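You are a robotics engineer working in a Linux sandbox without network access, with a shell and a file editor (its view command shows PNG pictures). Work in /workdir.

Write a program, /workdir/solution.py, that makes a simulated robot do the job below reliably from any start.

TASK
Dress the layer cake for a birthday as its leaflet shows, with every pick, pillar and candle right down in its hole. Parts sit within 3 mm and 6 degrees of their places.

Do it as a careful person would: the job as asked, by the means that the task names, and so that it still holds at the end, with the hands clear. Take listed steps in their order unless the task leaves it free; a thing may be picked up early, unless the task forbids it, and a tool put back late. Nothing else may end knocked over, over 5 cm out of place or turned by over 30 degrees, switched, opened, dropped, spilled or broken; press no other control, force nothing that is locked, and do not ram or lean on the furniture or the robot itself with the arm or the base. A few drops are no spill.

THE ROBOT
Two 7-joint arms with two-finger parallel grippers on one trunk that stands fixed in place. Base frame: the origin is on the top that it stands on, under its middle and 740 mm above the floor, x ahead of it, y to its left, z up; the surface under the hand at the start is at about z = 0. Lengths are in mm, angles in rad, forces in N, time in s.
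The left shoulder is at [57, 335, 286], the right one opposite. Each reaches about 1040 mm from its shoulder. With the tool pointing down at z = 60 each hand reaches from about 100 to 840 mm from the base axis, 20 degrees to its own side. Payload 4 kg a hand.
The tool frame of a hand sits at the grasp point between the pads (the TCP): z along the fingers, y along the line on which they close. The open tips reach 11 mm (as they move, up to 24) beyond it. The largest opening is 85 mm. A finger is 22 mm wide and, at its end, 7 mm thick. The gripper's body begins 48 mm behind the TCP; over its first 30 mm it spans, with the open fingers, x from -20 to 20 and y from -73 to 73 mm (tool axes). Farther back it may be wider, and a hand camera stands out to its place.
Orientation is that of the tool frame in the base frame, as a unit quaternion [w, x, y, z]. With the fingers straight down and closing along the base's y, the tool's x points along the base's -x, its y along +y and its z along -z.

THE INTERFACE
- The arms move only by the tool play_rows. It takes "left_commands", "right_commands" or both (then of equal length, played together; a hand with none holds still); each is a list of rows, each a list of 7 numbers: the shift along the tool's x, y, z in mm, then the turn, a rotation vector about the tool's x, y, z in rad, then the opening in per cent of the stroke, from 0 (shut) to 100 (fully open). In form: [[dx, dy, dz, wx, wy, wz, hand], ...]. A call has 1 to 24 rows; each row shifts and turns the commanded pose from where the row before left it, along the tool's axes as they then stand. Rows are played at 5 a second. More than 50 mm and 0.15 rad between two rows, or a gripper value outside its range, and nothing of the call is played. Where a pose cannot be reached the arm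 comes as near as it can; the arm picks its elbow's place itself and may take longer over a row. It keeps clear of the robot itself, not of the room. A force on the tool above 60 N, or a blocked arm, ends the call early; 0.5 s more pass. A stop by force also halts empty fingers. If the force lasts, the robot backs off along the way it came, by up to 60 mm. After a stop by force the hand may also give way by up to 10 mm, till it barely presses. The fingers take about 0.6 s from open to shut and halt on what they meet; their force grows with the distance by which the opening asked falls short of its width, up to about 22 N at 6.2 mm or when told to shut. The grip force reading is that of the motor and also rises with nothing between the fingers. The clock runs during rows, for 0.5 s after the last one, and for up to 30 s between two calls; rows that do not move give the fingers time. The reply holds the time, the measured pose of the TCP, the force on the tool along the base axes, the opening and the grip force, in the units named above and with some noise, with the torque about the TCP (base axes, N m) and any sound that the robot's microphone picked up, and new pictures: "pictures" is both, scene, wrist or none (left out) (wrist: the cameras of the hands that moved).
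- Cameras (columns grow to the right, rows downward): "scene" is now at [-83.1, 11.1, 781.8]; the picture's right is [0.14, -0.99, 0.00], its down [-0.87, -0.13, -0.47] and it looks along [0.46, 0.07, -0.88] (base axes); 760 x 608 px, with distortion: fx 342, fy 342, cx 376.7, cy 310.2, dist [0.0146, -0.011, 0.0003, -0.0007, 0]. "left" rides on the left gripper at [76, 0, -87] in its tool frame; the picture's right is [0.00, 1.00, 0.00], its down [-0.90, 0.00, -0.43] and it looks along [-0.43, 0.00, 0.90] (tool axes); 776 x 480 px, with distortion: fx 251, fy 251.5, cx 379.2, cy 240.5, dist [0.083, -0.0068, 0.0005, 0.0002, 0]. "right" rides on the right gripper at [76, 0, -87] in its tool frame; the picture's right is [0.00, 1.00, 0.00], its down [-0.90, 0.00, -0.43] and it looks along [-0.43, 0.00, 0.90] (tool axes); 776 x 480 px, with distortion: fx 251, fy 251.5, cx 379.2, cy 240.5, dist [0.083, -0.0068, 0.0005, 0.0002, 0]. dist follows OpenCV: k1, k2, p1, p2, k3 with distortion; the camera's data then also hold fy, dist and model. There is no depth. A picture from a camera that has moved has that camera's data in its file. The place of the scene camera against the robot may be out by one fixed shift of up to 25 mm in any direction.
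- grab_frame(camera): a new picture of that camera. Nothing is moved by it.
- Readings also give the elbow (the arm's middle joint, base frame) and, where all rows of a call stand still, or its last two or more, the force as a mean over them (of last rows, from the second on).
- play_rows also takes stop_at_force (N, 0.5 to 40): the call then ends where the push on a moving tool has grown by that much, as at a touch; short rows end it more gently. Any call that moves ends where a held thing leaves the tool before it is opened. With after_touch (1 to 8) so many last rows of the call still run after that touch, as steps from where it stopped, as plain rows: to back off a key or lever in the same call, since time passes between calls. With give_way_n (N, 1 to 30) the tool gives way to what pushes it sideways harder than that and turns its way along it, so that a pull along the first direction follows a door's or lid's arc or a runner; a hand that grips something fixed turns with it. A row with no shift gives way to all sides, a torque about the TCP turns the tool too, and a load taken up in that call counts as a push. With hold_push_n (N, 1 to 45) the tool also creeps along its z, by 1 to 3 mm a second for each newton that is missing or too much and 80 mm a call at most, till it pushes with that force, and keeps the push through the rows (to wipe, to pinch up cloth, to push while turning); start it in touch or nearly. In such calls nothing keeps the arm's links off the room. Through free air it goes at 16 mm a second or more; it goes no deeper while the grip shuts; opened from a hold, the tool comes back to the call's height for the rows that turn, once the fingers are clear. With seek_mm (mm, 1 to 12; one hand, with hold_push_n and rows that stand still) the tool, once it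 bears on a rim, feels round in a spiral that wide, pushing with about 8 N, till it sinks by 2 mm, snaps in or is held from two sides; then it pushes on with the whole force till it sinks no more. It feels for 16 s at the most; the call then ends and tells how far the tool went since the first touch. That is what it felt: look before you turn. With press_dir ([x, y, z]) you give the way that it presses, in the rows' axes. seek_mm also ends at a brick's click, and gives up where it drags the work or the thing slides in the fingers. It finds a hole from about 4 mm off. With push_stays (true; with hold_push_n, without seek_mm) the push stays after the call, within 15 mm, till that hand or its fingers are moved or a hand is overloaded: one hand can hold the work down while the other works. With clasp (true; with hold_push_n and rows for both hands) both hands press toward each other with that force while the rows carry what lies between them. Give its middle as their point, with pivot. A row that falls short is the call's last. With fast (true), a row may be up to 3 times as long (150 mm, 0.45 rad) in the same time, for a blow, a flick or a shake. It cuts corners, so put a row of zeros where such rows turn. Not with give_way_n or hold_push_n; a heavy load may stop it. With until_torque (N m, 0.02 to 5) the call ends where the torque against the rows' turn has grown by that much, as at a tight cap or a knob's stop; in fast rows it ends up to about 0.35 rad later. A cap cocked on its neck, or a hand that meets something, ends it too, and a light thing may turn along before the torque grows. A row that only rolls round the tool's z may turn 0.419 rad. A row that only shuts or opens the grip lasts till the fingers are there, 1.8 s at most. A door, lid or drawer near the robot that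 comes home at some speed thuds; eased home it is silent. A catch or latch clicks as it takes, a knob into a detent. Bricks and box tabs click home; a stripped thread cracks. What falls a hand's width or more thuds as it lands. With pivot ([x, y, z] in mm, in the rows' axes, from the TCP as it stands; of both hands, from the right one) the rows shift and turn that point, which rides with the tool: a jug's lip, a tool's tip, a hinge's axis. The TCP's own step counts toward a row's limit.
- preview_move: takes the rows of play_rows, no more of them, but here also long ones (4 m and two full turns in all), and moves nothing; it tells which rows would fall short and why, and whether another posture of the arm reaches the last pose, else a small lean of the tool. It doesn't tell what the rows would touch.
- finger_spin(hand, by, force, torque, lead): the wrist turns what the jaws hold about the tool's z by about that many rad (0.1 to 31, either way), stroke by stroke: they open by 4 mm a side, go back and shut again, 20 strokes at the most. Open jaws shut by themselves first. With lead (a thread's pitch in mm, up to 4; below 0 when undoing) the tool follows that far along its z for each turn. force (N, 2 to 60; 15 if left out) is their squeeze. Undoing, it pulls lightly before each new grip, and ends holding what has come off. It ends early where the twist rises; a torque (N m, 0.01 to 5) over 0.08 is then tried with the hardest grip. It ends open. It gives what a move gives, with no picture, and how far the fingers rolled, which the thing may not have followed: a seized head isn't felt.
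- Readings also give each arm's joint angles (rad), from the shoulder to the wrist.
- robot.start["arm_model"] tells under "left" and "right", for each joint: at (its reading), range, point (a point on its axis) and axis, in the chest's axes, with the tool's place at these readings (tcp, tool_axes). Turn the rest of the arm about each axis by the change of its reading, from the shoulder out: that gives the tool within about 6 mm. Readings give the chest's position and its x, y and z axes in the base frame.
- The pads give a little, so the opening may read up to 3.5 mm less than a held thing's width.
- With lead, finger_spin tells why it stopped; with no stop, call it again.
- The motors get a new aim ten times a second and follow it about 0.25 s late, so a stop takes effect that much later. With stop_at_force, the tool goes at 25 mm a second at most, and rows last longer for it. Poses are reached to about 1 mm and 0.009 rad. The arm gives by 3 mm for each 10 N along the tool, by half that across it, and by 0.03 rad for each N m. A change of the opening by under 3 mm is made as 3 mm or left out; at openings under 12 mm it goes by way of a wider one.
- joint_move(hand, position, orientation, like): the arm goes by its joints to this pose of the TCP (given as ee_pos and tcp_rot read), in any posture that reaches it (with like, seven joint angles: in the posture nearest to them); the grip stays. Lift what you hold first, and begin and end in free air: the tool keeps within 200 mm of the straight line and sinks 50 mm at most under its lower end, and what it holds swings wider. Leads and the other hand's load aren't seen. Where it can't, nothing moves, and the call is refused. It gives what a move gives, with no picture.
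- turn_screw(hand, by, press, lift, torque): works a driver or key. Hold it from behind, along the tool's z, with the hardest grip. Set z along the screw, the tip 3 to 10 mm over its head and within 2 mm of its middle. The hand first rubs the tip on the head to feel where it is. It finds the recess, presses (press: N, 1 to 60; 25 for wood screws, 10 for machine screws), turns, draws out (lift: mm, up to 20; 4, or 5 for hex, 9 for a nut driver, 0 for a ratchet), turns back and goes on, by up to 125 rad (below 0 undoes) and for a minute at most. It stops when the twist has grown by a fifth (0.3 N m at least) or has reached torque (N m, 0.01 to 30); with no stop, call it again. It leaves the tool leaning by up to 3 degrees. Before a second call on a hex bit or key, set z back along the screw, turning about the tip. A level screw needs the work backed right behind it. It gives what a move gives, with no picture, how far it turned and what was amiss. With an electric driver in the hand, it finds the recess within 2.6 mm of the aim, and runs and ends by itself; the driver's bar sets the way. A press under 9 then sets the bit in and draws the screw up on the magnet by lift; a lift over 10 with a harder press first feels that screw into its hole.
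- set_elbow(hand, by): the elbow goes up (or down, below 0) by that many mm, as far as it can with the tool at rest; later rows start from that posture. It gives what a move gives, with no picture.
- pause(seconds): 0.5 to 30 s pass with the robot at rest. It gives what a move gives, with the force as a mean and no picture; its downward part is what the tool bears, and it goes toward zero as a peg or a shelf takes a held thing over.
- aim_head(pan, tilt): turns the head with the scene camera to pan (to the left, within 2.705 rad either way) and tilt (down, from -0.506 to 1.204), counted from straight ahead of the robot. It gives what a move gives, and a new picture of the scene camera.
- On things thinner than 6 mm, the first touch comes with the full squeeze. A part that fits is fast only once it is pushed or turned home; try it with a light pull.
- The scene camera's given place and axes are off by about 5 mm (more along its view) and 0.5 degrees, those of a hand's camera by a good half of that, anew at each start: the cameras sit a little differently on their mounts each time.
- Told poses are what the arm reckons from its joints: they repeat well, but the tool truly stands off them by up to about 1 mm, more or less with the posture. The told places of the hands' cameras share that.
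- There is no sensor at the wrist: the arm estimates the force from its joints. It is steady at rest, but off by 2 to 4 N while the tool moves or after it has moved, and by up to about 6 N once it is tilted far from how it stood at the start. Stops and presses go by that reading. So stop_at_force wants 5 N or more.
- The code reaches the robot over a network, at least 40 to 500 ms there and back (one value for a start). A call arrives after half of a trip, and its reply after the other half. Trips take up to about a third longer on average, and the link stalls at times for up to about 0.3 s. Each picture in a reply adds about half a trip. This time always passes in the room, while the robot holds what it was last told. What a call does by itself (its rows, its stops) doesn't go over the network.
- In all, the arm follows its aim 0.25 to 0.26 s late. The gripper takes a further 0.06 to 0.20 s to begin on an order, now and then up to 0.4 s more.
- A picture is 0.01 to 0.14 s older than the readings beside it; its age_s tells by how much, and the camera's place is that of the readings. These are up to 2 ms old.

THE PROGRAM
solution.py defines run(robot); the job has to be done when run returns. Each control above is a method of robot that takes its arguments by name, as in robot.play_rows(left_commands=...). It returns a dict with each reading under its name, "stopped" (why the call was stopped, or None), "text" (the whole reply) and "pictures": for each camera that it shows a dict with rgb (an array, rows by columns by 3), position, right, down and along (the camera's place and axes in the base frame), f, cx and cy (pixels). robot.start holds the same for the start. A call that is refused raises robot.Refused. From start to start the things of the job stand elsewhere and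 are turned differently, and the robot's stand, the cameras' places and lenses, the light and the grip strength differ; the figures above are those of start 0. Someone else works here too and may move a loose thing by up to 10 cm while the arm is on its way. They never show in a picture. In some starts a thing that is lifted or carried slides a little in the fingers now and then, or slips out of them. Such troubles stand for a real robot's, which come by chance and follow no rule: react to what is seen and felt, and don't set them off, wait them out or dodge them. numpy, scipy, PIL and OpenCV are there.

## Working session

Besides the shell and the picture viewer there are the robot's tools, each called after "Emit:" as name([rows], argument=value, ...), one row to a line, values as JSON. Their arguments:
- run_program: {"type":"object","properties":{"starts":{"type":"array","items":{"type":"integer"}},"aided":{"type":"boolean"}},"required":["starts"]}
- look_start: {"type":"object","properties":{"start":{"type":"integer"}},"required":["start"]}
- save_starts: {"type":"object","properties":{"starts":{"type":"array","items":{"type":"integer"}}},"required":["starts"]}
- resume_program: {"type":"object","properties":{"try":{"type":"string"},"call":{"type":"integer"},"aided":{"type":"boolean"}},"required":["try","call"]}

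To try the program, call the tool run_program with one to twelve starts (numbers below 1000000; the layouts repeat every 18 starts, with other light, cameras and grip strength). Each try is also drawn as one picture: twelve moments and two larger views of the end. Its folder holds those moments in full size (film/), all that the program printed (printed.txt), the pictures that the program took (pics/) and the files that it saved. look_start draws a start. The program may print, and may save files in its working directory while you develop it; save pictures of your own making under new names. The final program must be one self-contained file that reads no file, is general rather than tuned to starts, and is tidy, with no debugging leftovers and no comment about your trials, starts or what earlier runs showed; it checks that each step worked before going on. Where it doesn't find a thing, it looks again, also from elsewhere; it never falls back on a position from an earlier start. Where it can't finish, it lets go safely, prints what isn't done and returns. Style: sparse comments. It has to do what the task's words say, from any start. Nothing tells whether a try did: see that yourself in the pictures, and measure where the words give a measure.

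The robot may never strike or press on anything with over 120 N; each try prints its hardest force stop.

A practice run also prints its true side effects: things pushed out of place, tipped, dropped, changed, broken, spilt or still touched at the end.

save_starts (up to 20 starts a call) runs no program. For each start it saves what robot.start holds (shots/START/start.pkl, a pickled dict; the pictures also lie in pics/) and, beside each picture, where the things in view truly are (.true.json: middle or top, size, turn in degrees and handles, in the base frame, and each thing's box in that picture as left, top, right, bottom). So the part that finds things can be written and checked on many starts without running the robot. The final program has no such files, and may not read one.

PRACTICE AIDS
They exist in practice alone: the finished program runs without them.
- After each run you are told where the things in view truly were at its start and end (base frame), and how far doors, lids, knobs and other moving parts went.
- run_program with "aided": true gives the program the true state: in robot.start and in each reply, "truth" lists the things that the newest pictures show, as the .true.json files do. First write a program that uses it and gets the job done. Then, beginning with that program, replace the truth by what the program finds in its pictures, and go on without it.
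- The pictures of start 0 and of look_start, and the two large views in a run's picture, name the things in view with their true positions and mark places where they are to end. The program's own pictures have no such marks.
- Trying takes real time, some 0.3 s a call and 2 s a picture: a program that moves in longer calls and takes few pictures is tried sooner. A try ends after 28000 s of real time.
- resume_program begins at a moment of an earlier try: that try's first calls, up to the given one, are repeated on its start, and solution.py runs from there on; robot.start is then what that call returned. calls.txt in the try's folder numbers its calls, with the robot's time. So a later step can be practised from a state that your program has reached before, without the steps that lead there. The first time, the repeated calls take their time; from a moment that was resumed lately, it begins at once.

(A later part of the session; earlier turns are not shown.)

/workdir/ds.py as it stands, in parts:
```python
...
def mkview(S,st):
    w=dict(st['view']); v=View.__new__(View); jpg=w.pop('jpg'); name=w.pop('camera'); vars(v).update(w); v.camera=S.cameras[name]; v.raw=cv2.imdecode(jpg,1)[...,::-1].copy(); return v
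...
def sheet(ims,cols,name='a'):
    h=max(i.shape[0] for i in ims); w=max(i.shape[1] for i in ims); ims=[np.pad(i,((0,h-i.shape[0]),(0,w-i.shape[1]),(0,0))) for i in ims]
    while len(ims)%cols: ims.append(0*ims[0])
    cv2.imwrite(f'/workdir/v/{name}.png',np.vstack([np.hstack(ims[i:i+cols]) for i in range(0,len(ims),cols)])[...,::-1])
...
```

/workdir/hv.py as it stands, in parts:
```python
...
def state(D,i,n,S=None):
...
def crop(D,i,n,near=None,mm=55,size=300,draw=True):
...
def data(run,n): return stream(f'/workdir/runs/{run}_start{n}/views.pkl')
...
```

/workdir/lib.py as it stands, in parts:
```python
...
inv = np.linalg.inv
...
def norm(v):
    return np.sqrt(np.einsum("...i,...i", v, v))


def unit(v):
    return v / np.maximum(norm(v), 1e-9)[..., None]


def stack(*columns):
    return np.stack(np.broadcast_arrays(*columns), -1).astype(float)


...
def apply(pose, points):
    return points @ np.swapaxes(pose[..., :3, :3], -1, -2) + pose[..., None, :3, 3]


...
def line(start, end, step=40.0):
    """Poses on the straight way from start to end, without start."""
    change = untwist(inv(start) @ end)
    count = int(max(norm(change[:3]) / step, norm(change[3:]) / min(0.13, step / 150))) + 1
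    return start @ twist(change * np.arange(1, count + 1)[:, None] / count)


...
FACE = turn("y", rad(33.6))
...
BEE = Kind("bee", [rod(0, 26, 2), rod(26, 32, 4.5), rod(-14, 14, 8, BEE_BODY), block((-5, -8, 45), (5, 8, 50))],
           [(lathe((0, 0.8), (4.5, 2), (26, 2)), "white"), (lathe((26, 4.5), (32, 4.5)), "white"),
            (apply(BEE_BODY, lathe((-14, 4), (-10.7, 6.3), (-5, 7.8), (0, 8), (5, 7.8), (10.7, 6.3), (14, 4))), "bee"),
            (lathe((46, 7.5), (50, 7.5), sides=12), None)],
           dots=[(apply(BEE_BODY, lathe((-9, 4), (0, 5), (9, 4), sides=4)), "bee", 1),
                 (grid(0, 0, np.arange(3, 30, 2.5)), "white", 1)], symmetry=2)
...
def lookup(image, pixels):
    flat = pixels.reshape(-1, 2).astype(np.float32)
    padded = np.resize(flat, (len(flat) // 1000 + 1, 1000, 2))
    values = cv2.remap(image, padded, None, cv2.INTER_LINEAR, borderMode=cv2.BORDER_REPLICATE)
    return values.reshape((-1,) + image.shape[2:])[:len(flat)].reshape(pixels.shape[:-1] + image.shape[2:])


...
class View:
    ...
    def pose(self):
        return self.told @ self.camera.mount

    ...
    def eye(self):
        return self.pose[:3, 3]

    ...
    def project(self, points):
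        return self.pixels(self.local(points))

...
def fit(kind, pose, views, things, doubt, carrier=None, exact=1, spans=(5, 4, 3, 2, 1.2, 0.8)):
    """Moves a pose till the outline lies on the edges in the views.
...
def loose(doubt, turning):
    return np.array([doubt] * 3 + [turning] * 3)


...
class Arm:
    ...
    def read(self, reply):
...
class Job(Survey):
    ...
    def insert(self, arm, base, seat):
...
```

View /workdir/v/a.png

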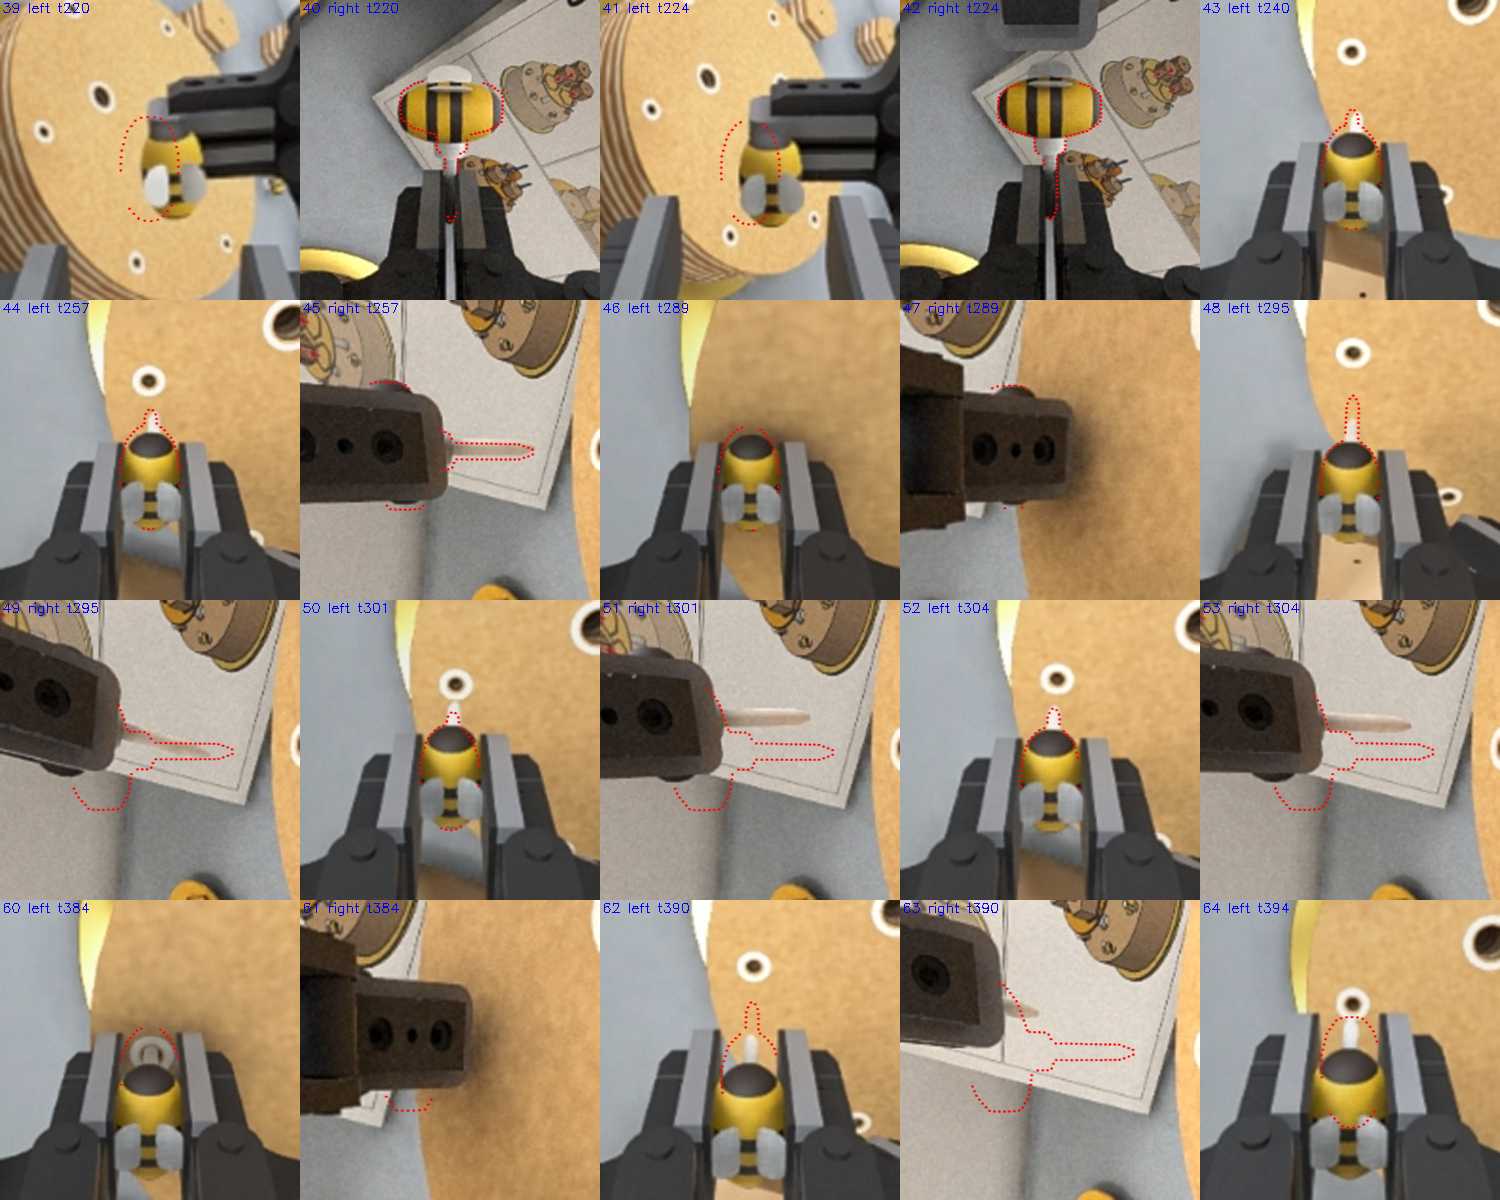

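```bash
cd /workdir && cat > ins.py <<'E'
import sys,re
run=sys.argv[1]; kinds=sys.argv[2].split(',')
for n in sys.argv[3:]:
    L=open(f'/workdir/runs/{run}_start{n}/log.txt').read().splitlines(); kind=None; cur=None; lastgrip=''
    for i,l in enumerate(L):
        b=l[13:].strip(); w=l.split()
        if len(w)<4: continue
        b=' '.join(w[3:])
        if b.startswith('grip '): kind=w[4]; lastgrip=b[b.index('match')+6:]
        if b.startswith('tip'):
            if cur: print(cur)
            cur=None
            if kind in kinds: cur='%s v%s %s [%s] |'%(n,w[2],kind,lastgrip.split(' d ')[0])
        elif cur:
            if b.startswith('felt'): cur+=' felt %.1f'%float(w[4])
            elif b.startswith('free'): cur+=' free'
            elif b.startswith('stopped'): cur+=' stop '+w[4][:4]
            elif b.startswith('grip') and ' off ' not in cur and 'G' not in cur: cur+=' G '+lastgrip.split(' d ')[0]
            elif b.startswith('off') and ' off ' not in cur: cur+=' '+b.replace('[ ','[')
            elif b.startswith('seated'): cur+=' SEATED '+w[4]+' '+(b[b.index('TRUE'):].split(' yaw')[0]+' t'+w[-1] if 'TRUE' in b else '')
            elif b.startswith('!!'): cur+=' '+b[:44]; print(cur); cur=None
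            elif b.startswith('=='): print(cur); cur=None
    if cur: print(cur)
E
python ins.py 019 bee 0 1 2 3 4 5 | cut -c1-170
```

```text
0 v45 bee [0.53 (0.53) n 81] | free free G 0.68 (0.60) n 28 off [3.3 -0.6 -1.4] [-0.5 -14.7 -2.9]
0 v51 bee [0.58 (0.58) n 72] | free felt -0.0 G 0.69 (0.69) n 31 off [-0.6 -0.5 1.1] [-0.2 -0.5 -0.3] SEATED 0.55 
0 v69 bee [0.70 (0.70) n 92] | free felt -1.6 G 0.71 (0.71) n 38 off [2.2 -0.4 0.2] [-0.2 -5. -0.4] SEATED 0.52  !! the bee does not sit in its place
0 v122 bee [0.71 (0.71) n 74] | felt 23.8 G 0.54 (0.27) n 70 !! the bee has slid in the fingers
0 v210 bee [0.60 (0.60) n 86] | free stop 18.3 G 0.65 (0.55) n 89
0 v214 bee [0.50 (0.50) n 93] | free stop 20.5 G 0.56 (0.56) n 93
0 v216 bee [0.56 (0.56) n 93] | free stop 21.4 G 0.58 (0.58) n 92
0 v218 bee [0.58 (0.58) n 92] | free stop 21.3 G 0.58 (0.58) n 91
0 v220 bee [0.58 (0.58) n 91] | free stop 21.1 G 0.57 (0.57) n 87
0 v222 bee [0.57 (0.57) n 87] | free stop 19.3 G 0.63 (0.57) n 84
0 v226 bee [0.62 (0.62) n 88] | felt 22.2 G 0.61 (0.61) n 84
0 v228 bee [0.61 (0.61) n 84] | free stop 14.7 G 0.59 (0.46) n 81 !! the bee has slid in the fingers
0 v314 bee [0.66 (0.66) n 82] | free felt -2.4 G 0.68 (0.59) n 22 off [4.5 0.1 -1.7] [0.8 -13.2 2.3]
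0 v320 bee [0.69 (0.69) n 74] | free felt 0.8 G 0.76 (0.55) n 24 off [4.5 0. -0.8] [0.1 -14.3 1.3]
0 v326 bee [0.70 (0.70) n 78] | free free G 0.75 (0.53) n 23 off [4. 0.8 -1.3] [-0.5 -13.9 0.7]
0 v332 bee [0.62 (0.62) n 72] | free felt 0.8 G 0.73 (0.57) n 25 off [3.3 -0.6 0. ] [-0.5 -15.4 1.1]
0 v338 bee [0.70 (0.70) n 78] | free felt -1.6 G 0.57 (0.36) n 27 off [5.4 -0.1 1. ] [-0.7 -15.1 -0.3]
0 v344 bee [0.68 (0.68) n 75] | free free G 0.74 (0.61) n 24 off [5.7 0.6 0.5] [-1. -13.7 0.2]
0 v350 bee [0.66 (0.66) n 73] | free felt -0.0 G 0.68 (0.49) n 23 off [2.9 0.2 0. ] [-0.3 -13.9 0.5]
0 v356 bee [0.69 (0.69) n 79] | free felt -2.4 G 0.69 (0.42) n 25 off [4.2 -0.7 -0.8] [0.3 -13.4 -0. ]
0 v362 bee [0.64 (0.64) n 79] | free felt -1.6 G 0.72 (0.62) n 26 off [4.7 -0.5 -0.6] [-0.3 -11.5 -0.2]
0 v370 bee [0.58 (0.58) n 87] | free stop 4.46 !! the bee does not go into its place
0 v376 bee [0.70 (0.70) n 67] | free felt 0.8 G 0.71 (0.71) n 35 off [1.3 0.3 0.7] [0.6 -0.9 0.9] SEATED 0.60 
0 v638 bee [0.82 (0.82) n 73] | free felt -1.6 G 0.65 (0.65) n 32 off [0.2 -0. -1.2] [-0.2 1. 0.3] SEATED 0.72 
0 v687 bee [0.66 (0.66) n 72] | free felt -0.0 G 0.70 (0.70) n 35 off [0.6 -0.2 1.3] [0.3 0.1 1.1] SEATED 0.59 TRUE [-1.3 0.1 -1.1] t0
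0 v771 bee [0.58 (0.58) n 78] | felt 23.0 G 0.56 (0.56) n 82
0 v773 bee [0.56 (0.56) n 82] | felt 24.6 G 0.51 (0.51) n 81
0 v779 bee [0.58 (0.58) n 87] | felt 23.8 G 0.57 (0.57) n 87
0 v781 bee [0.57 (0.57) n 87] | felt 23.8 G 0.57 (0.57) n 87
0 v783 bee [0.57 (0.57) n 87] | free free G 0.66 (0.32) n 43 off [-5.1 -0.8 3.8] [0.7 1.1 -1.8] !! the bee has slid in the fingers
0 v874 bee [0.67 (0.67) n 79] | free felt -0.0 G 0.67 (0.60) n 29 off [3.6 -1. 1.4] [-1.1 -14.1 -0.7]
0 v880 bee [0.65 (0.65) n 74] | free free G 0.76 (0.60) n 29 off [3.4 -0.1 0.1] [-0. -13.5 -0.5]
0 v886 bee [0.67 (0.67) n 80] | free free G 0.71 (0.60) n 33 off [4.4 -1. 0.7] [0.7 -14.3 0.8]
0 v892 bee [0.67 (0.67) n 75] | free felt -0.8 G 0.67 (0.52) n 29 off [3.8 -0.1 -0.9] [0.5 -11. -2.9]
0 v898 bee [0.63 (0.63) n 77] | free felt -0.8 G 0.59 (0.50) n 32 off [3.2 0.5 -1. ] [0.8 -12. -2.3]
0 v904 bee [0.65 (0.65) n 80] | free felt -2.4 G 0.63 (0.48) n 31 off [2.9 0.3 -1.4] [1.6 -12.3 -0.8]
0 v910 bee [0.66 (0.66) n 78] | free free G 0.65 (0.48) n 31 off [4.5 1.1 -1. ] [1.7 -11.6 -1.3]
0 v916 bee [0.64 (0.64) n 80] | free free G 0.66 (0.52) n 33 off [3.4 1.6 -1.5] [1.9 -11.6 -0.4] SEATED 0.56 TRUE [ 0.4 -0.3 -0.5] t0 !! the bee does not sit in its place
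1 v46 bee [0.47 (0.47) n 88] | free felt -0.8 G 0.62 (0.47) n 30 off [2.5 -0.6 -9.2] [-0.7 13. -1.9]
1 v54 bee [0.43 (0.35) n 95] | free free G 0.63 (0.47) n 29 off [-2.9 -0.1 -1.1] [0.1 15.5 -0.9]
1 v60 bee [0.48 (0.48) n 81] | free free G 0.53 (0.35) n 28 off [5.6 0.1 -11.1] [-0.8 4.9 -0.4] !! the bee can't be made out in the hand
1 v102 bee [0.65 (0.65) n 87] | free free G 0.66 (0.46) n 39 off [-3.8 -0. 0.5] [-0. 13.2 -1.5]
1 v110 bee [0.68 (0.68) n 87] | free free G 0.76 (0.76) n 35 off [-0.9 1.5 -0.4] [0.4 0.7 0.1] SEATED 0.51 TRUE [ 1.8 -0.4 -0.6] t0
1 v130 bee [0.53 (0.53) n 70] | free felt -1.6 G 0.60 (0.46) n 30 off [-0.2 -0.4 1.3] [-0.1 -1.8 -0.7] SEATED 0.61 
1 v153 bee [0.59 (0.59) n 77] | free free G 0.51 (0.51) n 38 off [-0.7 -0.1 -2. ] [0.4 3.8 0.8] SEATED 0.49 
1 v180 bee [0.81 (0.81) n 70] | free stop 3.98 G 0.78 (0.78) n 71
1 v182 bee [0.78 (0.78) n 71] | free felt -0.8 G 0.66 (0.58) n 31 off [0.4 -0.8 -5.6] [0.8 10.9 -1.1]
1 v190 bee [0.75 (0.75) n 69] | free felt -0.0 G 0.72 (0.72) n 33 off [0.4 -0.1 0.4] [0.1 -0.8 0.6] SEATED 0.72 
1 v211 bee [0.66 (0.66) n 86] | free free G 0.77 (0.77) n 40 off [0.7 -1.7 0.9] [-0.3 -1.1 0.1] SEATED 0.52 TRUE [ 0.2 -0.5 -1.5] t0
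1 v261 bee [0.67 (0.67) n 76] | free felt 0.8 G 0.64 (0.64) n 32 off [-1.4 0.2 3.2] [-0.3 0.8 0.8]
1 v265 bee [0.62 (0.62) n 73] | free felt -0.0 G 0.66 (0.57) n 31 off [-4.3 0.8 1.8] [0.9 14. 0.7]
1 v271 bee [0.61 (0.61) n 73] | free felt -2.4 G 0.50 (0.50) n 40 off [-0.1 -0.7 -1.8] [0.3 -3. -0.3] SEATED 0.53 
2 v96 bee [0.68 (0.68) n 86] | free felt -1.6 G 0.78 (0.57) n 29 off [3.8 -0.3 -1.4] [0.2 -13.9 1.3]
2 v102 bee [0.73 (0.73) n 86] | free free G 0.68 (0.68) n 31 off [-0.1 -0.5 1. ] [0.2 -1.5 1.8] SEATED 0.62 TRUE [ 0.7 0.1 -1.2] t0
2 v191 bee [0.68 (0.68) n 70] | free felt -0.8 G 0.76 (0.76) n 35 off [-0.3 -0. 0.1] [0.8 0.2 1. ] SEATED 0.67 TRUE [ 0.6 0.3 -1.1] t0
2 v226 bee [0.74 (0.74) n 80] | free felt -1.6 G 0.77 (0.77) n 32 off [0.6 -1.3 -0.2] [-0.1 -0.1 -0.4] SEATED 0.61 
2 v247 bee [0.60 (0.60) n 79] | free felt -0.8 G 0.64 (0.64) n 33 off [0.6 -0.1 2.4] [0.4 -2.1 0.4]
2 v251 bee [0.65 (0.65) n 78] | free stop 12.1 G 0.62 (0.62) n 77
2 v253 bee [0.62 (0.62) n 77] | free felt -0.0 G 0.73 (0.60) n 28 off [3.8 -0.1 1.9] [0.4 -12.7 1.3] !! the bee has slid in the fingers
2 v273 bee [0.70 (0.70) n 79] | free felt -1.6 G 0.62 (0.62) n 37 off [0.1 -1. 0.9] [-0.2 0.5 -0.8] SEATED 0.55 
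2 v293 bee [0.76 (0.76) n 71] | free felt -0.8 G 0.77 (0.77) n 38 off [-0.3 0.2 0.1] [-0.2 1.2 0.4] SEATED 0.67 
3 v35 bee [0.48 (0.48) n 86] | free felt -0.8 G 0.64 (0.64) n 38 off [-0.5 -0.4 0.5] [-0.1 2.7 -0.3] SEATED 0.56 TRUE [ 0.2 1. -0.8] t0
3 v68 bee [0.53 (0.53) n 83] | free felt -0.0 G 0.65 (0.56) n 32 off [-3. -0.8 -0.1] [-0.3 11.4 -1.8] !! the bee has slid in the fingers
3 v88 bee [0.48 (0.48) n 86] | felt 22.2 G 0.43 (0.43) n 88
3 v90 bee [0.43 (0.43) n 88] | felt 23.0 G 0.54 (0.54) n 87
3 v92 bee [0.54 (0.54) n 87] | felt 24.6 G 0.52 (0.52) n 88
3 v94 bee [0.52 (0.52) n 88] | felt 24.6 G 0.54 (0.54) n 87
3 v96 bee [0.54 (0.54) n 87] | felt 24.6 G 0.56 (0.56) n 86
3 v98 bee [0.56 (0.56) n 86] | felt 24.6 G 0.54 (0.54) n 86
3 v100 bee [0.54 (0.54) n 86] | felt 25.4 G 0.55 (0.55) n 87
3 v102 bee [0.55 (0.55) n 87] | free stop 5.47 G 0.58 (0.58) n 89
3 v104 bee [0.58 (0.58) n 89] | free felt -0.8 G 0.64 (0.64) n 43 off [-0.4 0.5 -0.1] [0.1 0.7 0.6] SEATED 0.53 
3 v131 bee [0.66 (0.66) n 85] | free felt -0.8 G 0.63 (0.63) n 32 off [0.1 0.5 0.4] [-0.2 -0.1 1.3] SEATED 0.57 
3 v149 bee [0.67 (0.67) n 81] | free felt -1.6 G 0.69 (0.69) n 33 off [0.2 0.2 0.1] [-0.1 -0.1 1.4] SEATED 0.56 TRUE [ 0.5 1.2 -1.4] t0
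3 v180 bee [0.75 (0.75) n 95] | free free G 0.75 (0.75) n 40 off [0.2 -0.1 0.8] [-0.7 -0.1 0.1] SEATED 0.53 
3 v220 bee [0.72 (0.72) n 90] | free felt -0.8 G 0.75 (0.75) n 36 off [-1.3 0.7 -0.4] [0.1 1.8 0.5] SEATED 0.63 
4 v78 bee [0.59 (0.59) n 87] | free free G 0.66 (0.60) n 24 off [2.9 0.7 -2.5] [2.3 -18.3 3. ]
4 v84 bee [0.57 (0.57) n 76] | free free G 0.64 (0.64) n 37 off [0.1 0.4 -0.8] [0.1 -2. 0.3] SEATED 0.53 TRUE [-0.7 -0. -1.2] t0
4 v99 bee [0.59 (0.59) n 83] | free felt -2.4 G 0.65 (0.65) n 33 off [-0.1 -0.2 -0.5] [-0.5 0.2 0.7] SEATED 0.58 
4 v118 bee [0.49 (0.49) n 80] | free felt 0.8 G 0.59 (0.43) n 30 off [2.8 -0.6 -9.3] [-1.6 11.9 1.1]
4 v124 bee [0.51 (0.51) n 73] | free felt 0.8 G 0.65 (0.58) n 28 off [-3.9 -0.4 0.4] [-0.6 13.8 0.7]
4 v130 bee [0.44 (0.44) n 84] | felt 25.4 G 0.43 (0.43) n 82
4 v132 bee [0.43 (0.43) n 82] | felt 25.4 G 0.45 (0.45) n 85
4 v134 bee [0.45 (0.45) n 85] | felt 25.4 G 0.43 (0.43) n 85
4 v136 bee [0.43 (0.43) n 85] | felt 24.6 G 0.43 (0.43) n 82
4 v138 bee [0.43 (0.43) n 82] | felt 25.4 G 0.45 (0.45) n 85
4 v140 bee [0.45 (0.45) n 85] | felt 24.6 G 0.45 (0.45) n 86
4 v142 bee [0.45 (0.45) n 86] | felt 25.4 G 0.45 (0.45) n 84
4 v144 bee [0.45 (0.45) n 84] | felt 23.8 !! the bee does not go into its place
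4 v150 bee [0.70 (0.70) n 82] | free free G 0.66 (0.66) n 38 off [0.7 0. -0.3] [0.6 -1.5 -0.4] SEATED 0.66 
4 v166 bee [0.67 (0.67) n 90] | free felt -0.8 G 0.71 (0.71) n 43 off [-0.4 0.3 0.8] [0.5 1.1 -1.3] SEATED 0.55 TRUE [-1. -0.3 -2.4] t0
4 v200 bee [0.59 (0.59) n 86] | free felt -0.8 G 0.72 (0.72) n 41 off [-1.6 -0.1 1.3] [-0.9 2.9 3.2] SEATED 0.53 TRUE [ 0.6 0.5 -1.4] t0
4 v231 bee [0.53 (0.53) n 72] | felt 23.8 G 0.55 (0.55) n 73
4 v233 bee [0.55 (0.55) n 73] | felt 23.8 G 0.56 (0.56) n 72
4 v235 bee [0.56 (0.56) n 72] | felt 23.8 G 0.57 (0.57) n 72
4 v237 bee [0.57 (0.57) n 72] | felt 23.0 G 0.57 (0.57) n 74
4 v239 bee [0.57 (0.57) n 74] | free stop 14.2 G 0.57 (0.57) n 76
4 v243 bee [0.60 (0.60) n 74] | free free G 0.50 (0.45) n 40 off [-1.3 0.2 -1.2] [-0.1 3.5 0.1] SEATED 0.31  !! the bee does not sit in its place
5 v48 bee [0.68 (0.68) n 83] | free felt -1.6 G 0.67 (0.67) n 33 off [-0.3 -0.7 -0.7] [0.6 -0.4 0.5] SEATED 0.56 TRUE [-0.7 -2.1 -0.9] t0
5 v96 bee [0.58 (0.58) n 70] | free free G 0.72 (0.72) n 33 off [-0.7 0.5 0. ] [-0.1 2.2 -1.1] SEATED 0.61 
5 v198 bee [0.69 (0.69) n 95] | free free G 0.70 (0.70) n 40 off [-0.7 1.2 -0.7] [0.4 -2. 1.7] SEATED 0.50 
5 v214 bee [0.56 (0.56) n 91] | free felt -2.4 G 0.70 (0.57) n 31 off [-3.2 -0.4 -0.3] [0.6 13.5 2.3]
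5 v220 bee [0.62 (0.62) n 91] | free felt -0.8 G 0.64 (0.64) n 33 off [-1.6 0.5 -0.3] [0.4 4.8 -0.2] SEATED 0.62 
5 v296 bee [0.59 (0.59) n 94] | free felt -1.6 G 0.70 (0.70) n 45 off [-0.7 -0.9 0.2] [-0.6 1.9 1.3] SEATED 0.46 
```

```bash
cd /workdir && cat > t/d9.py <<'E'
import sys; sys.path.insert(0,'/workdir')
from hv import *
ims=[]
for n,idx in [(0,(122,123,210,211,771,772)),(3,(88,89,35-2,35-1)),(4,(130,131,231,232,233,234)),(1,(180,181))]:
    D=data('019',n)
    for i in idx: ims.append(crop(D,i,n,None,36,370))
sheet(ims,4)
E
python t/d9.py
```

```text
(no output)
```

View /workdir/v/a.png

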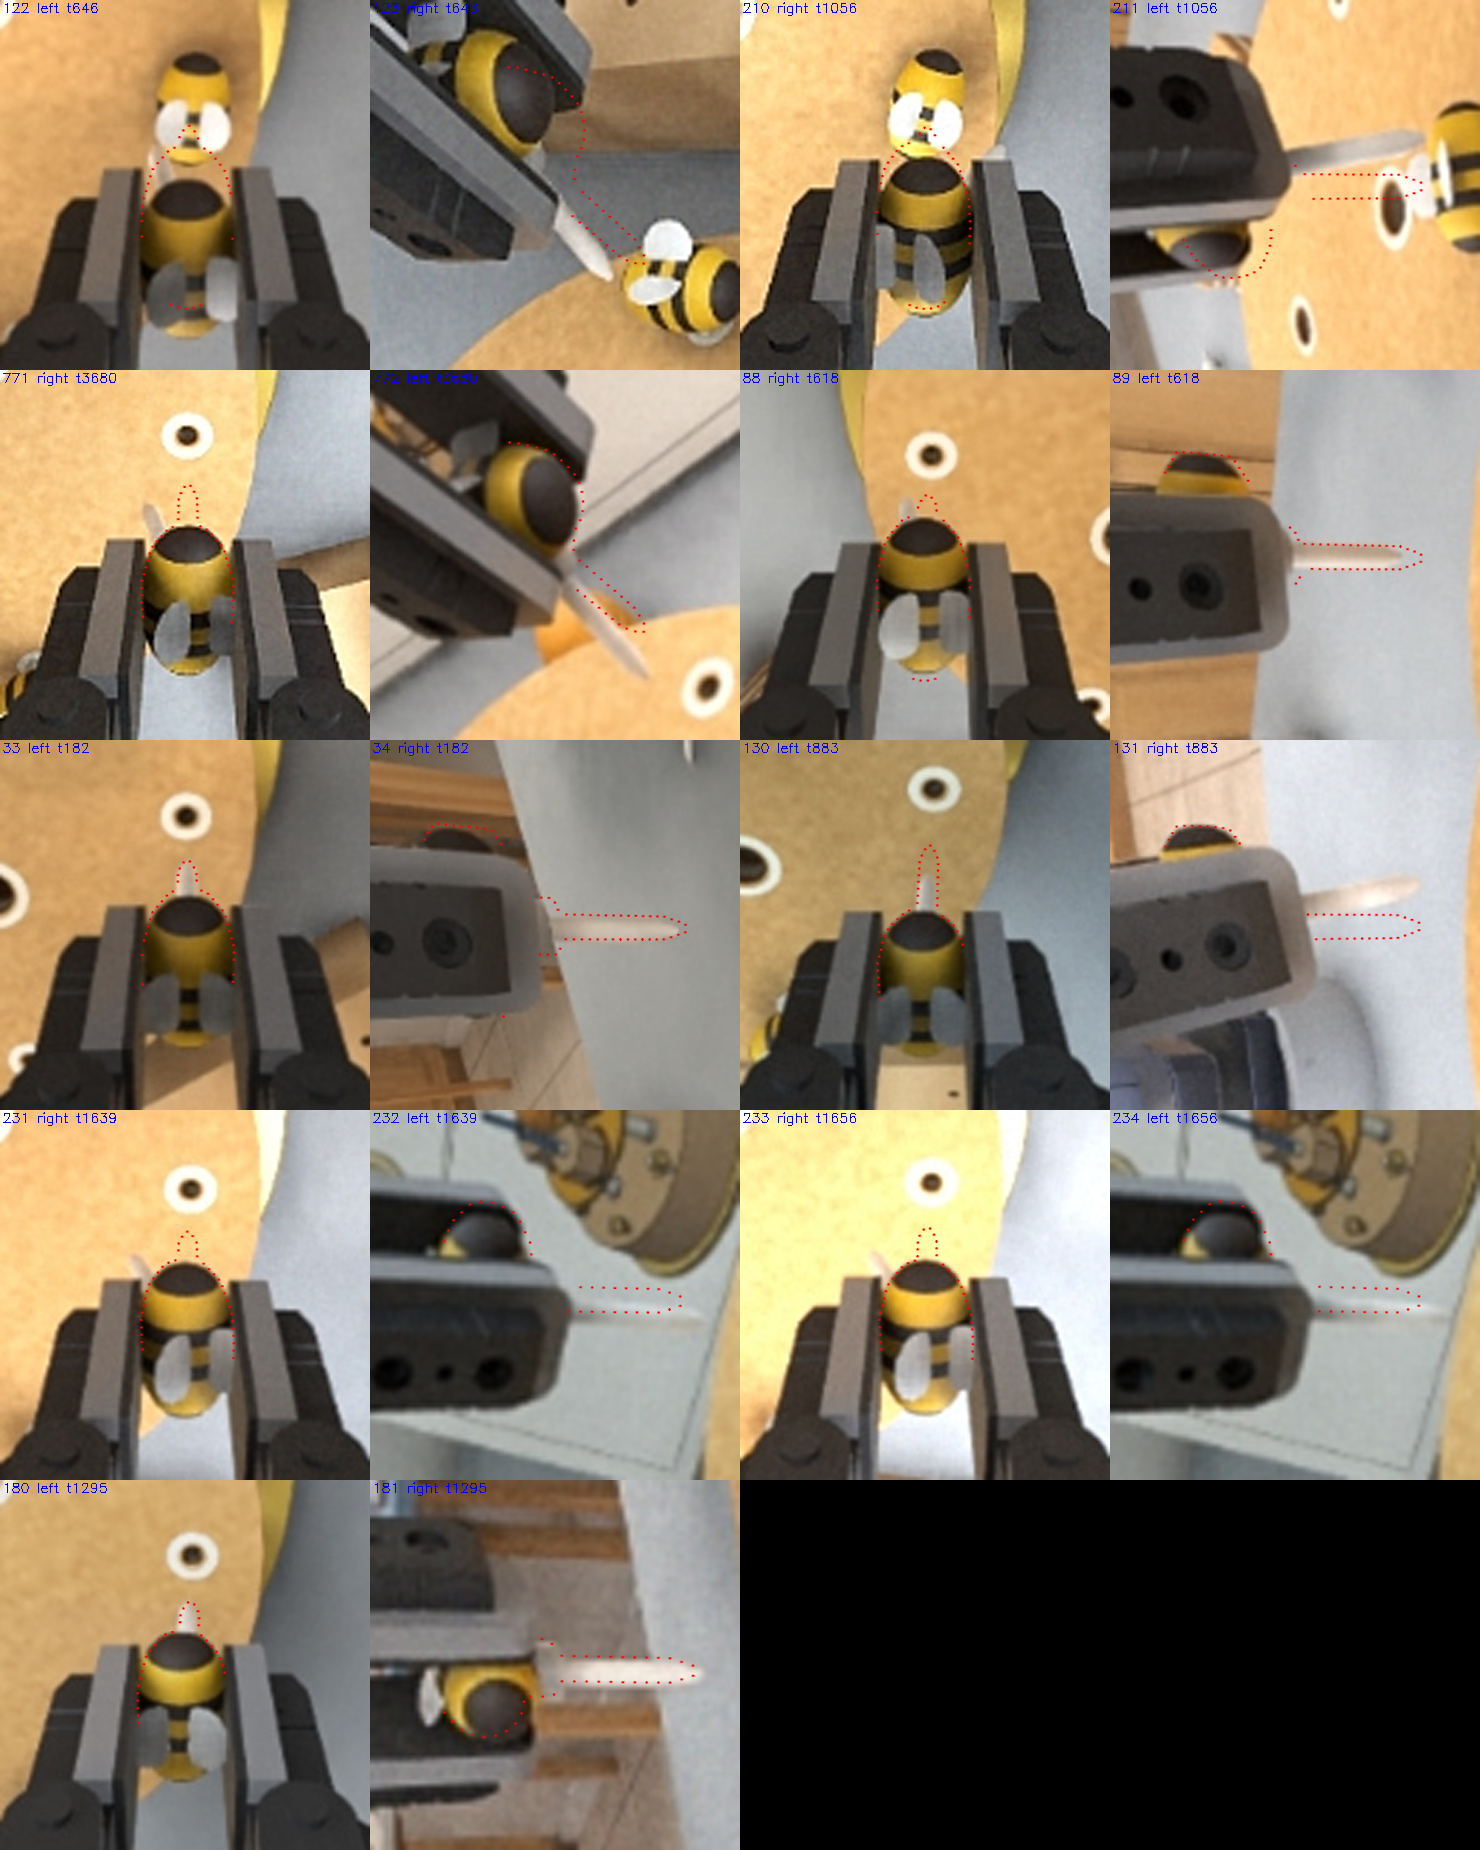

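```bash
cd /workdir && ls v | head -50; cat > t/d10.py <<'E'
import sys; sys.path.insert(0,'/workdir')
from hv import *
best=[]
for n in (1,2,4,5,3):
    D=data('019',n)
    for i in range(30,len(D),1):
        if D[i]['view']['camera']=='scene': continue
        S=state(D,i,n) if i==30 else S
        d=D[i]['view']; T=d['told']; L=S.leaflet.pose@FACE; c=apply(L,np.array([[0,0,150.]]))[0]; loc=apply(inv(T),c[None])[0]
        if loc[2]>50 and abs(loc[0])<.5*loc[2] and -.75*loc[2]<loc[1]<-.1*loc[2]: best.append((norm(loc)/max(.1,abs(unit(T[:3,3]-c)@L[:3,0]))**2,n,i))
    del D
best.sort(); print(best[:20])
ims=[]
for _,n,i in best[:40:10]:
    D=data('019',n); S=state(D,i,n); v=mkview(S,D[i]); L=S.leaflet.pose@FACE
    P=apply(L,stack(0,*np.meshgrid(np.arange(215,-215,-.45),np.arange(300,0,-.45))).reshape(-1,3)).reshape(667,-1,3)
    ims.append(lookup(v.raw,v.project(P)))
sheet(ims,2)
E
python t/d10.py
```

```text
a.png
all0.png
all1.png
all2.png
b.png
m54.png
m56.png
m57.png
m58.png
m59.png
m60.png
m61.png
m62.png
m63.png
[(np.float64(303.03766450574767), 5, 319), (np.float64(303.07062848007814), 5, 317), (np.float64(384.7815077773836), 5, 190), (np.float64(384.7815077773836), 5, 192), (np.float64(501.70517539989805), 1, 460), (np.float64(501.70517539989805), 1, 462), (np.float64(501.70517539989805), 1, 464)]
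```

View /workdir/v/a.png

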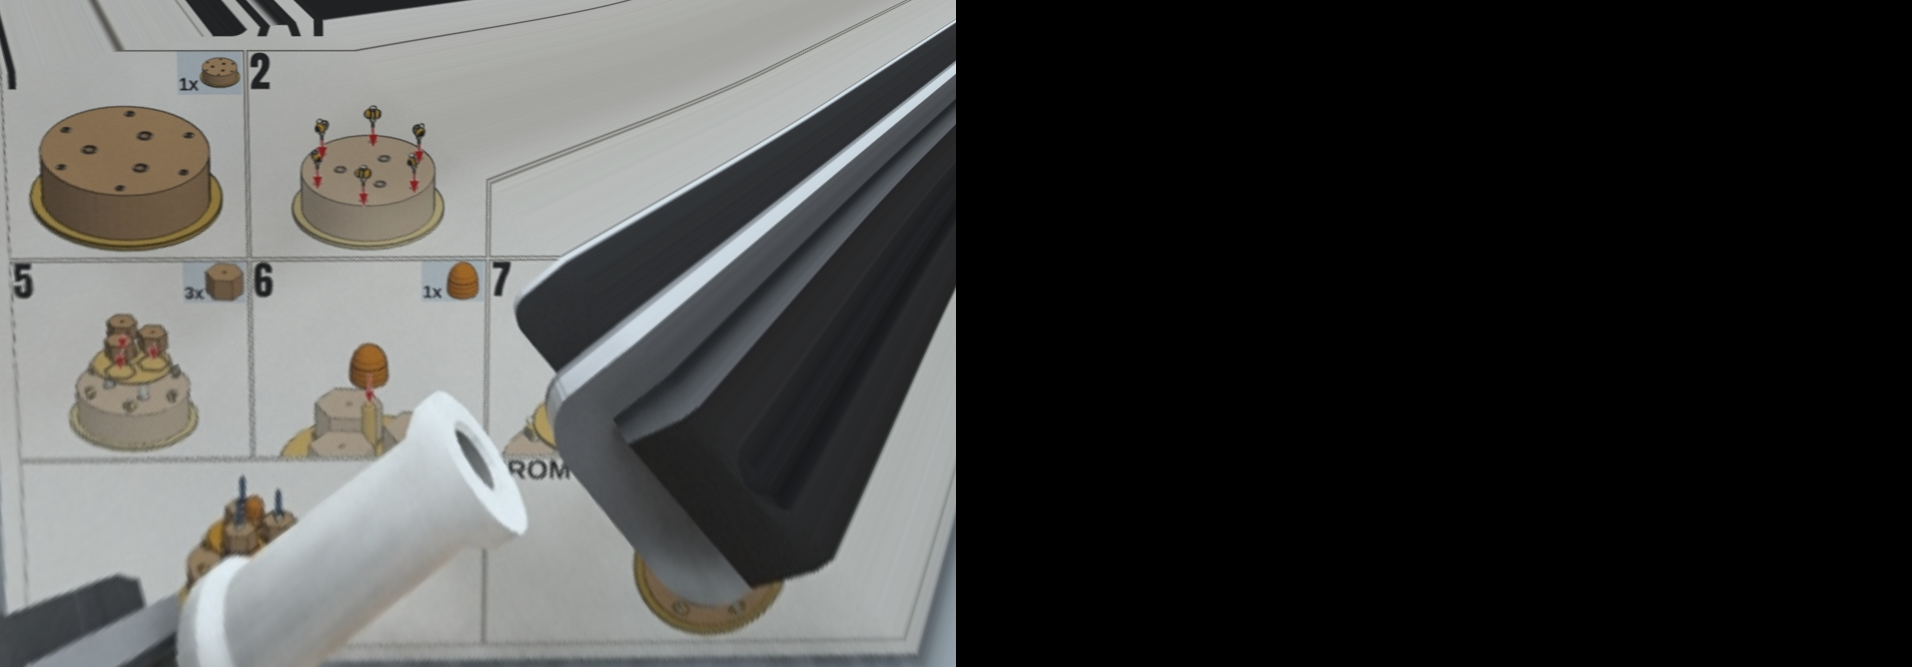

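```bash
cd /workdir && cat > t/d11.py <<'E'
import sys; sys.path.insert(0,'/workdir')
from hv import *
ims=[]
for n in (1,2,3):
    D=data('019',n); k=0
    for i in range(30,min(300,len(D)-1)):
        if D[i]['view']['camera']=='scene' or k>=4: continue
        S=state(D,i+1,n); a=next((a for a in S.arms if a.held),None)
        if not a or a.held.kind is not BEE or a.width>6 or D[i]['view']['camera']!=a.name or D[i]['t']==D[i+1]['t'] or D[i-2]['t']<D[i]['t']-8: continue
        S=state(D,i,n); v=mkview(S,D[i]); a=next((a for a in S.arms if a.held),None)
        if not a: continue
        T=a.held.pose; g=fit(BEE,T,[v],[],loose(1,.1))[0]
        e=unit(apply(inv(g),v.eye[None])[0]-39*Z); up=unit(np.cross(e,X)); up*=np.sign(up[2])
        xs,zs=np.meshgrid(np.arange(-20,20,.1),np.arange(20,-20,-.1)); P=apply(g,(39*Z+xs[...,None]*X+zs[...,None]*up).reshape(-1,3)).reshape(400,400,3)
        im=cv2.remap(v.raw,*np.moveaxis(v.project(P).astype(np.float32),-1,0),cv2.INTER_CUBIC)
        for x in range(0,400,50): cv2.line(im,(x,380),(x,400),(255,0,0),1)
        cv2.putText(im,'%d %d %s'%(n,i,e.round(1)),(2,14),0,.5,(0,0,255),1); ims.append(im); k+=1
sheet(ims,4)
E
python t/d11.py; ls runs/00[2-8]*/pics | head -60 | tr '\n' ' '; ls runs/00[2-8]*/*.png | tr '\n' ' '
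```

```text
runs/002_start1/pics: 000_left.json 000_left.png 000_right.json 000_right.png 000_scene.json 000_scene.png  runs/003_start0/pics: 000_left.json 000_left.png 000_right.json 000_right.png 000_scene.json 000_scene.png 005_left.json 005_left.png 006_left.json 006_left.png 007_left.json 007_left.png 009_left.json 009_left.png 013_left.json 013_left.png 014_left.json 014_left.png 015_left.json 015_left.png 016_left.json 016_left.png 020_left.json 020_left.png 020_scene.json 020_scene.png  runs/004_start0/pics: 000_left.json 000_left.png 000_right.json 000_right.png 000_scene.json 000_scene.png 005_right.json 005_right.png 008_right.json 008_right.png 012_right.json 012_right.png 016_right.json 016_right.png 022_right.json 022_right.png 024_right.json 024_right.png 028_right.json 028_right.png 031_right.json 031_right.png 035_right.json runs/003_start0/film.png runs/004_start0/film.png runs/005_start0/film.png runs/006_start0/film.png runs/007_start0/film.png runs/008_start0/film.png Traceback (most recent call last):
  File "/workdir/t/d11.py", line 18, in <module>
    sheet(ims,4)
    ~~~~~^^^^^^^
  File "/workdir/ds.py", line 72, in sheet
    h=max(i.shape[0] for i in ims); w=max(i.shape[1] for i in ims); ims=[np.pad(i,((0,h-i.shape[0]),(0,w-i.shape[1]),(0,0))) for i in ims]
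ValueError: max() iterable argument is empty
```

View /workdir/v/a.png

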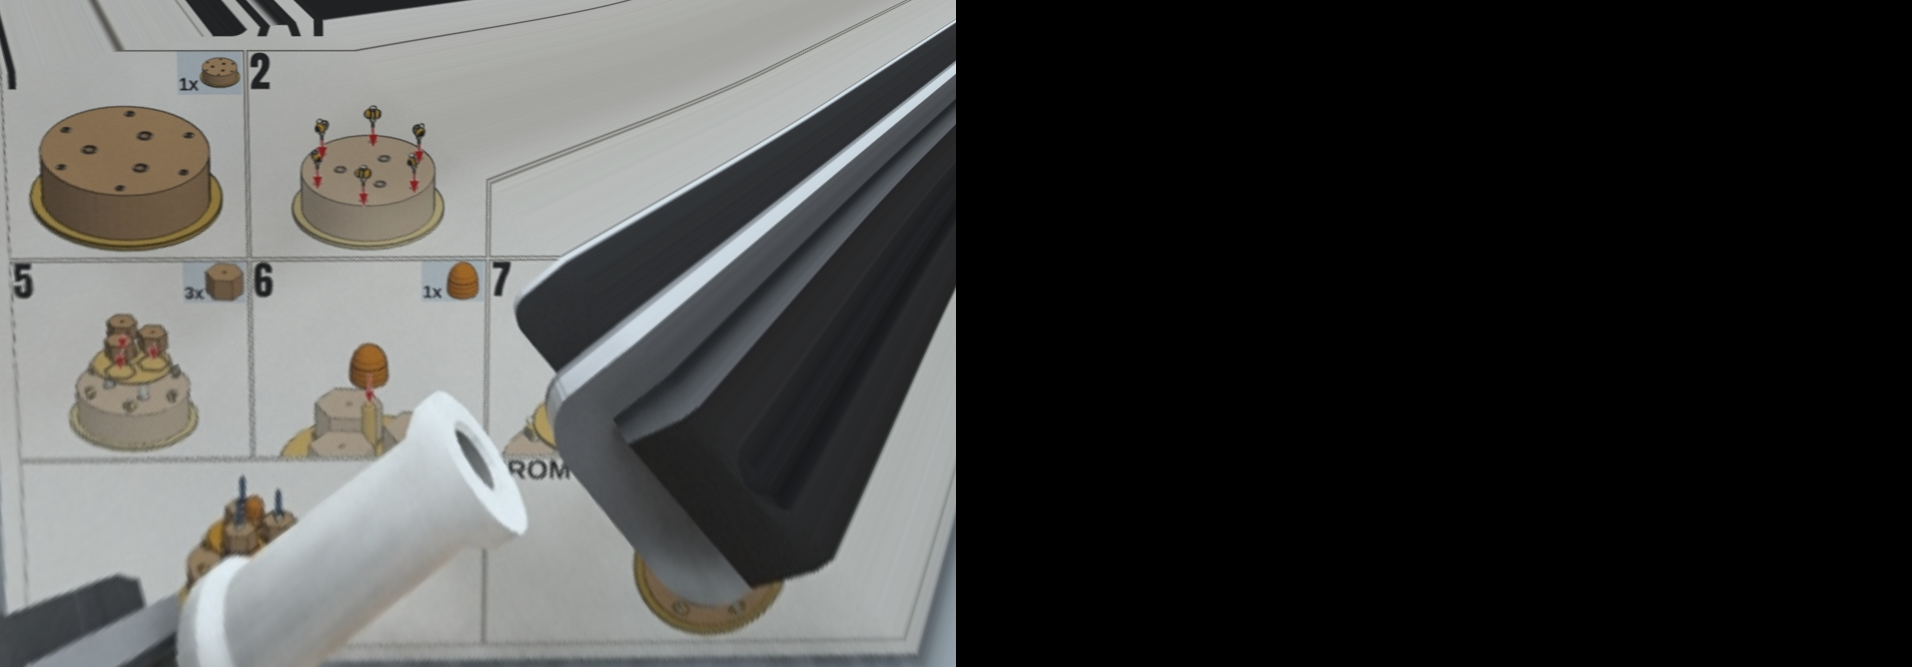

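```bash
cd /workdir && cat > t/d11.py <<'E'
import sys; sys.path.insert(0,'/workdir')
from hv import *
ims=[]
for n in (1,2,3):
    D=data('019',n); k=0; last=0
    for i in range(30,min(300,len(D)-1)):
        if D[i]['view']['camera']=='scene' or k>=4 or i<last+6: continue
        S=state(D,i,n); a=next((a for a in S.arms if a.held),None)
        if not a or a.held.kind is not BEE or a.width>6 or D[i]['view']['camera']!=a.name: continue
        v=mkview(S,D[i]); last=i
        T=a.held.pose; g=fit(BEE,T,[v],[],loose(1,.1))[0]
        e=unit(apply(inv(g),v.eye[None])[0]-39*Z); up=unit(np.cross(e,X)); up*=np.sign(up[2])
        xs,zs=np.meshgrid(np.arange(-20,20,.1),np.arange(20,-20,-.1)); P=apply(g,(39*Z+xs[...,None]*X+zs[...,None]*up).reshape(-1,3)).reshape(400,400,3)
        m=v.project(P).astype(np.float32); im=cv2.remap(v.raw,m[...,0].copy(),m[...,1].copy(),cv2.INTER_CUBIC)
        for x in range(0,400,50): cv2.line(im,(x,380),(x,400),(255,0,0),1)
        cv2.putText(im,'%d %d %s'%(n,i,e.round(1)),(2,14),0,.5,(0,0,255),1); ims.append(im); k+=1
sheet(ims,4)
ims=[cv2.imread(f)[...,::-1] for f in sorted(glob.glob('/workdir/runs/003_start0/pics/0*_left.png'))[1:]]
sheet([cv2.resize(i,None,fx=.6,fy=.6) for i in ims],3,'b')
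E
python t/d11.py
```

```text
(no output)
```

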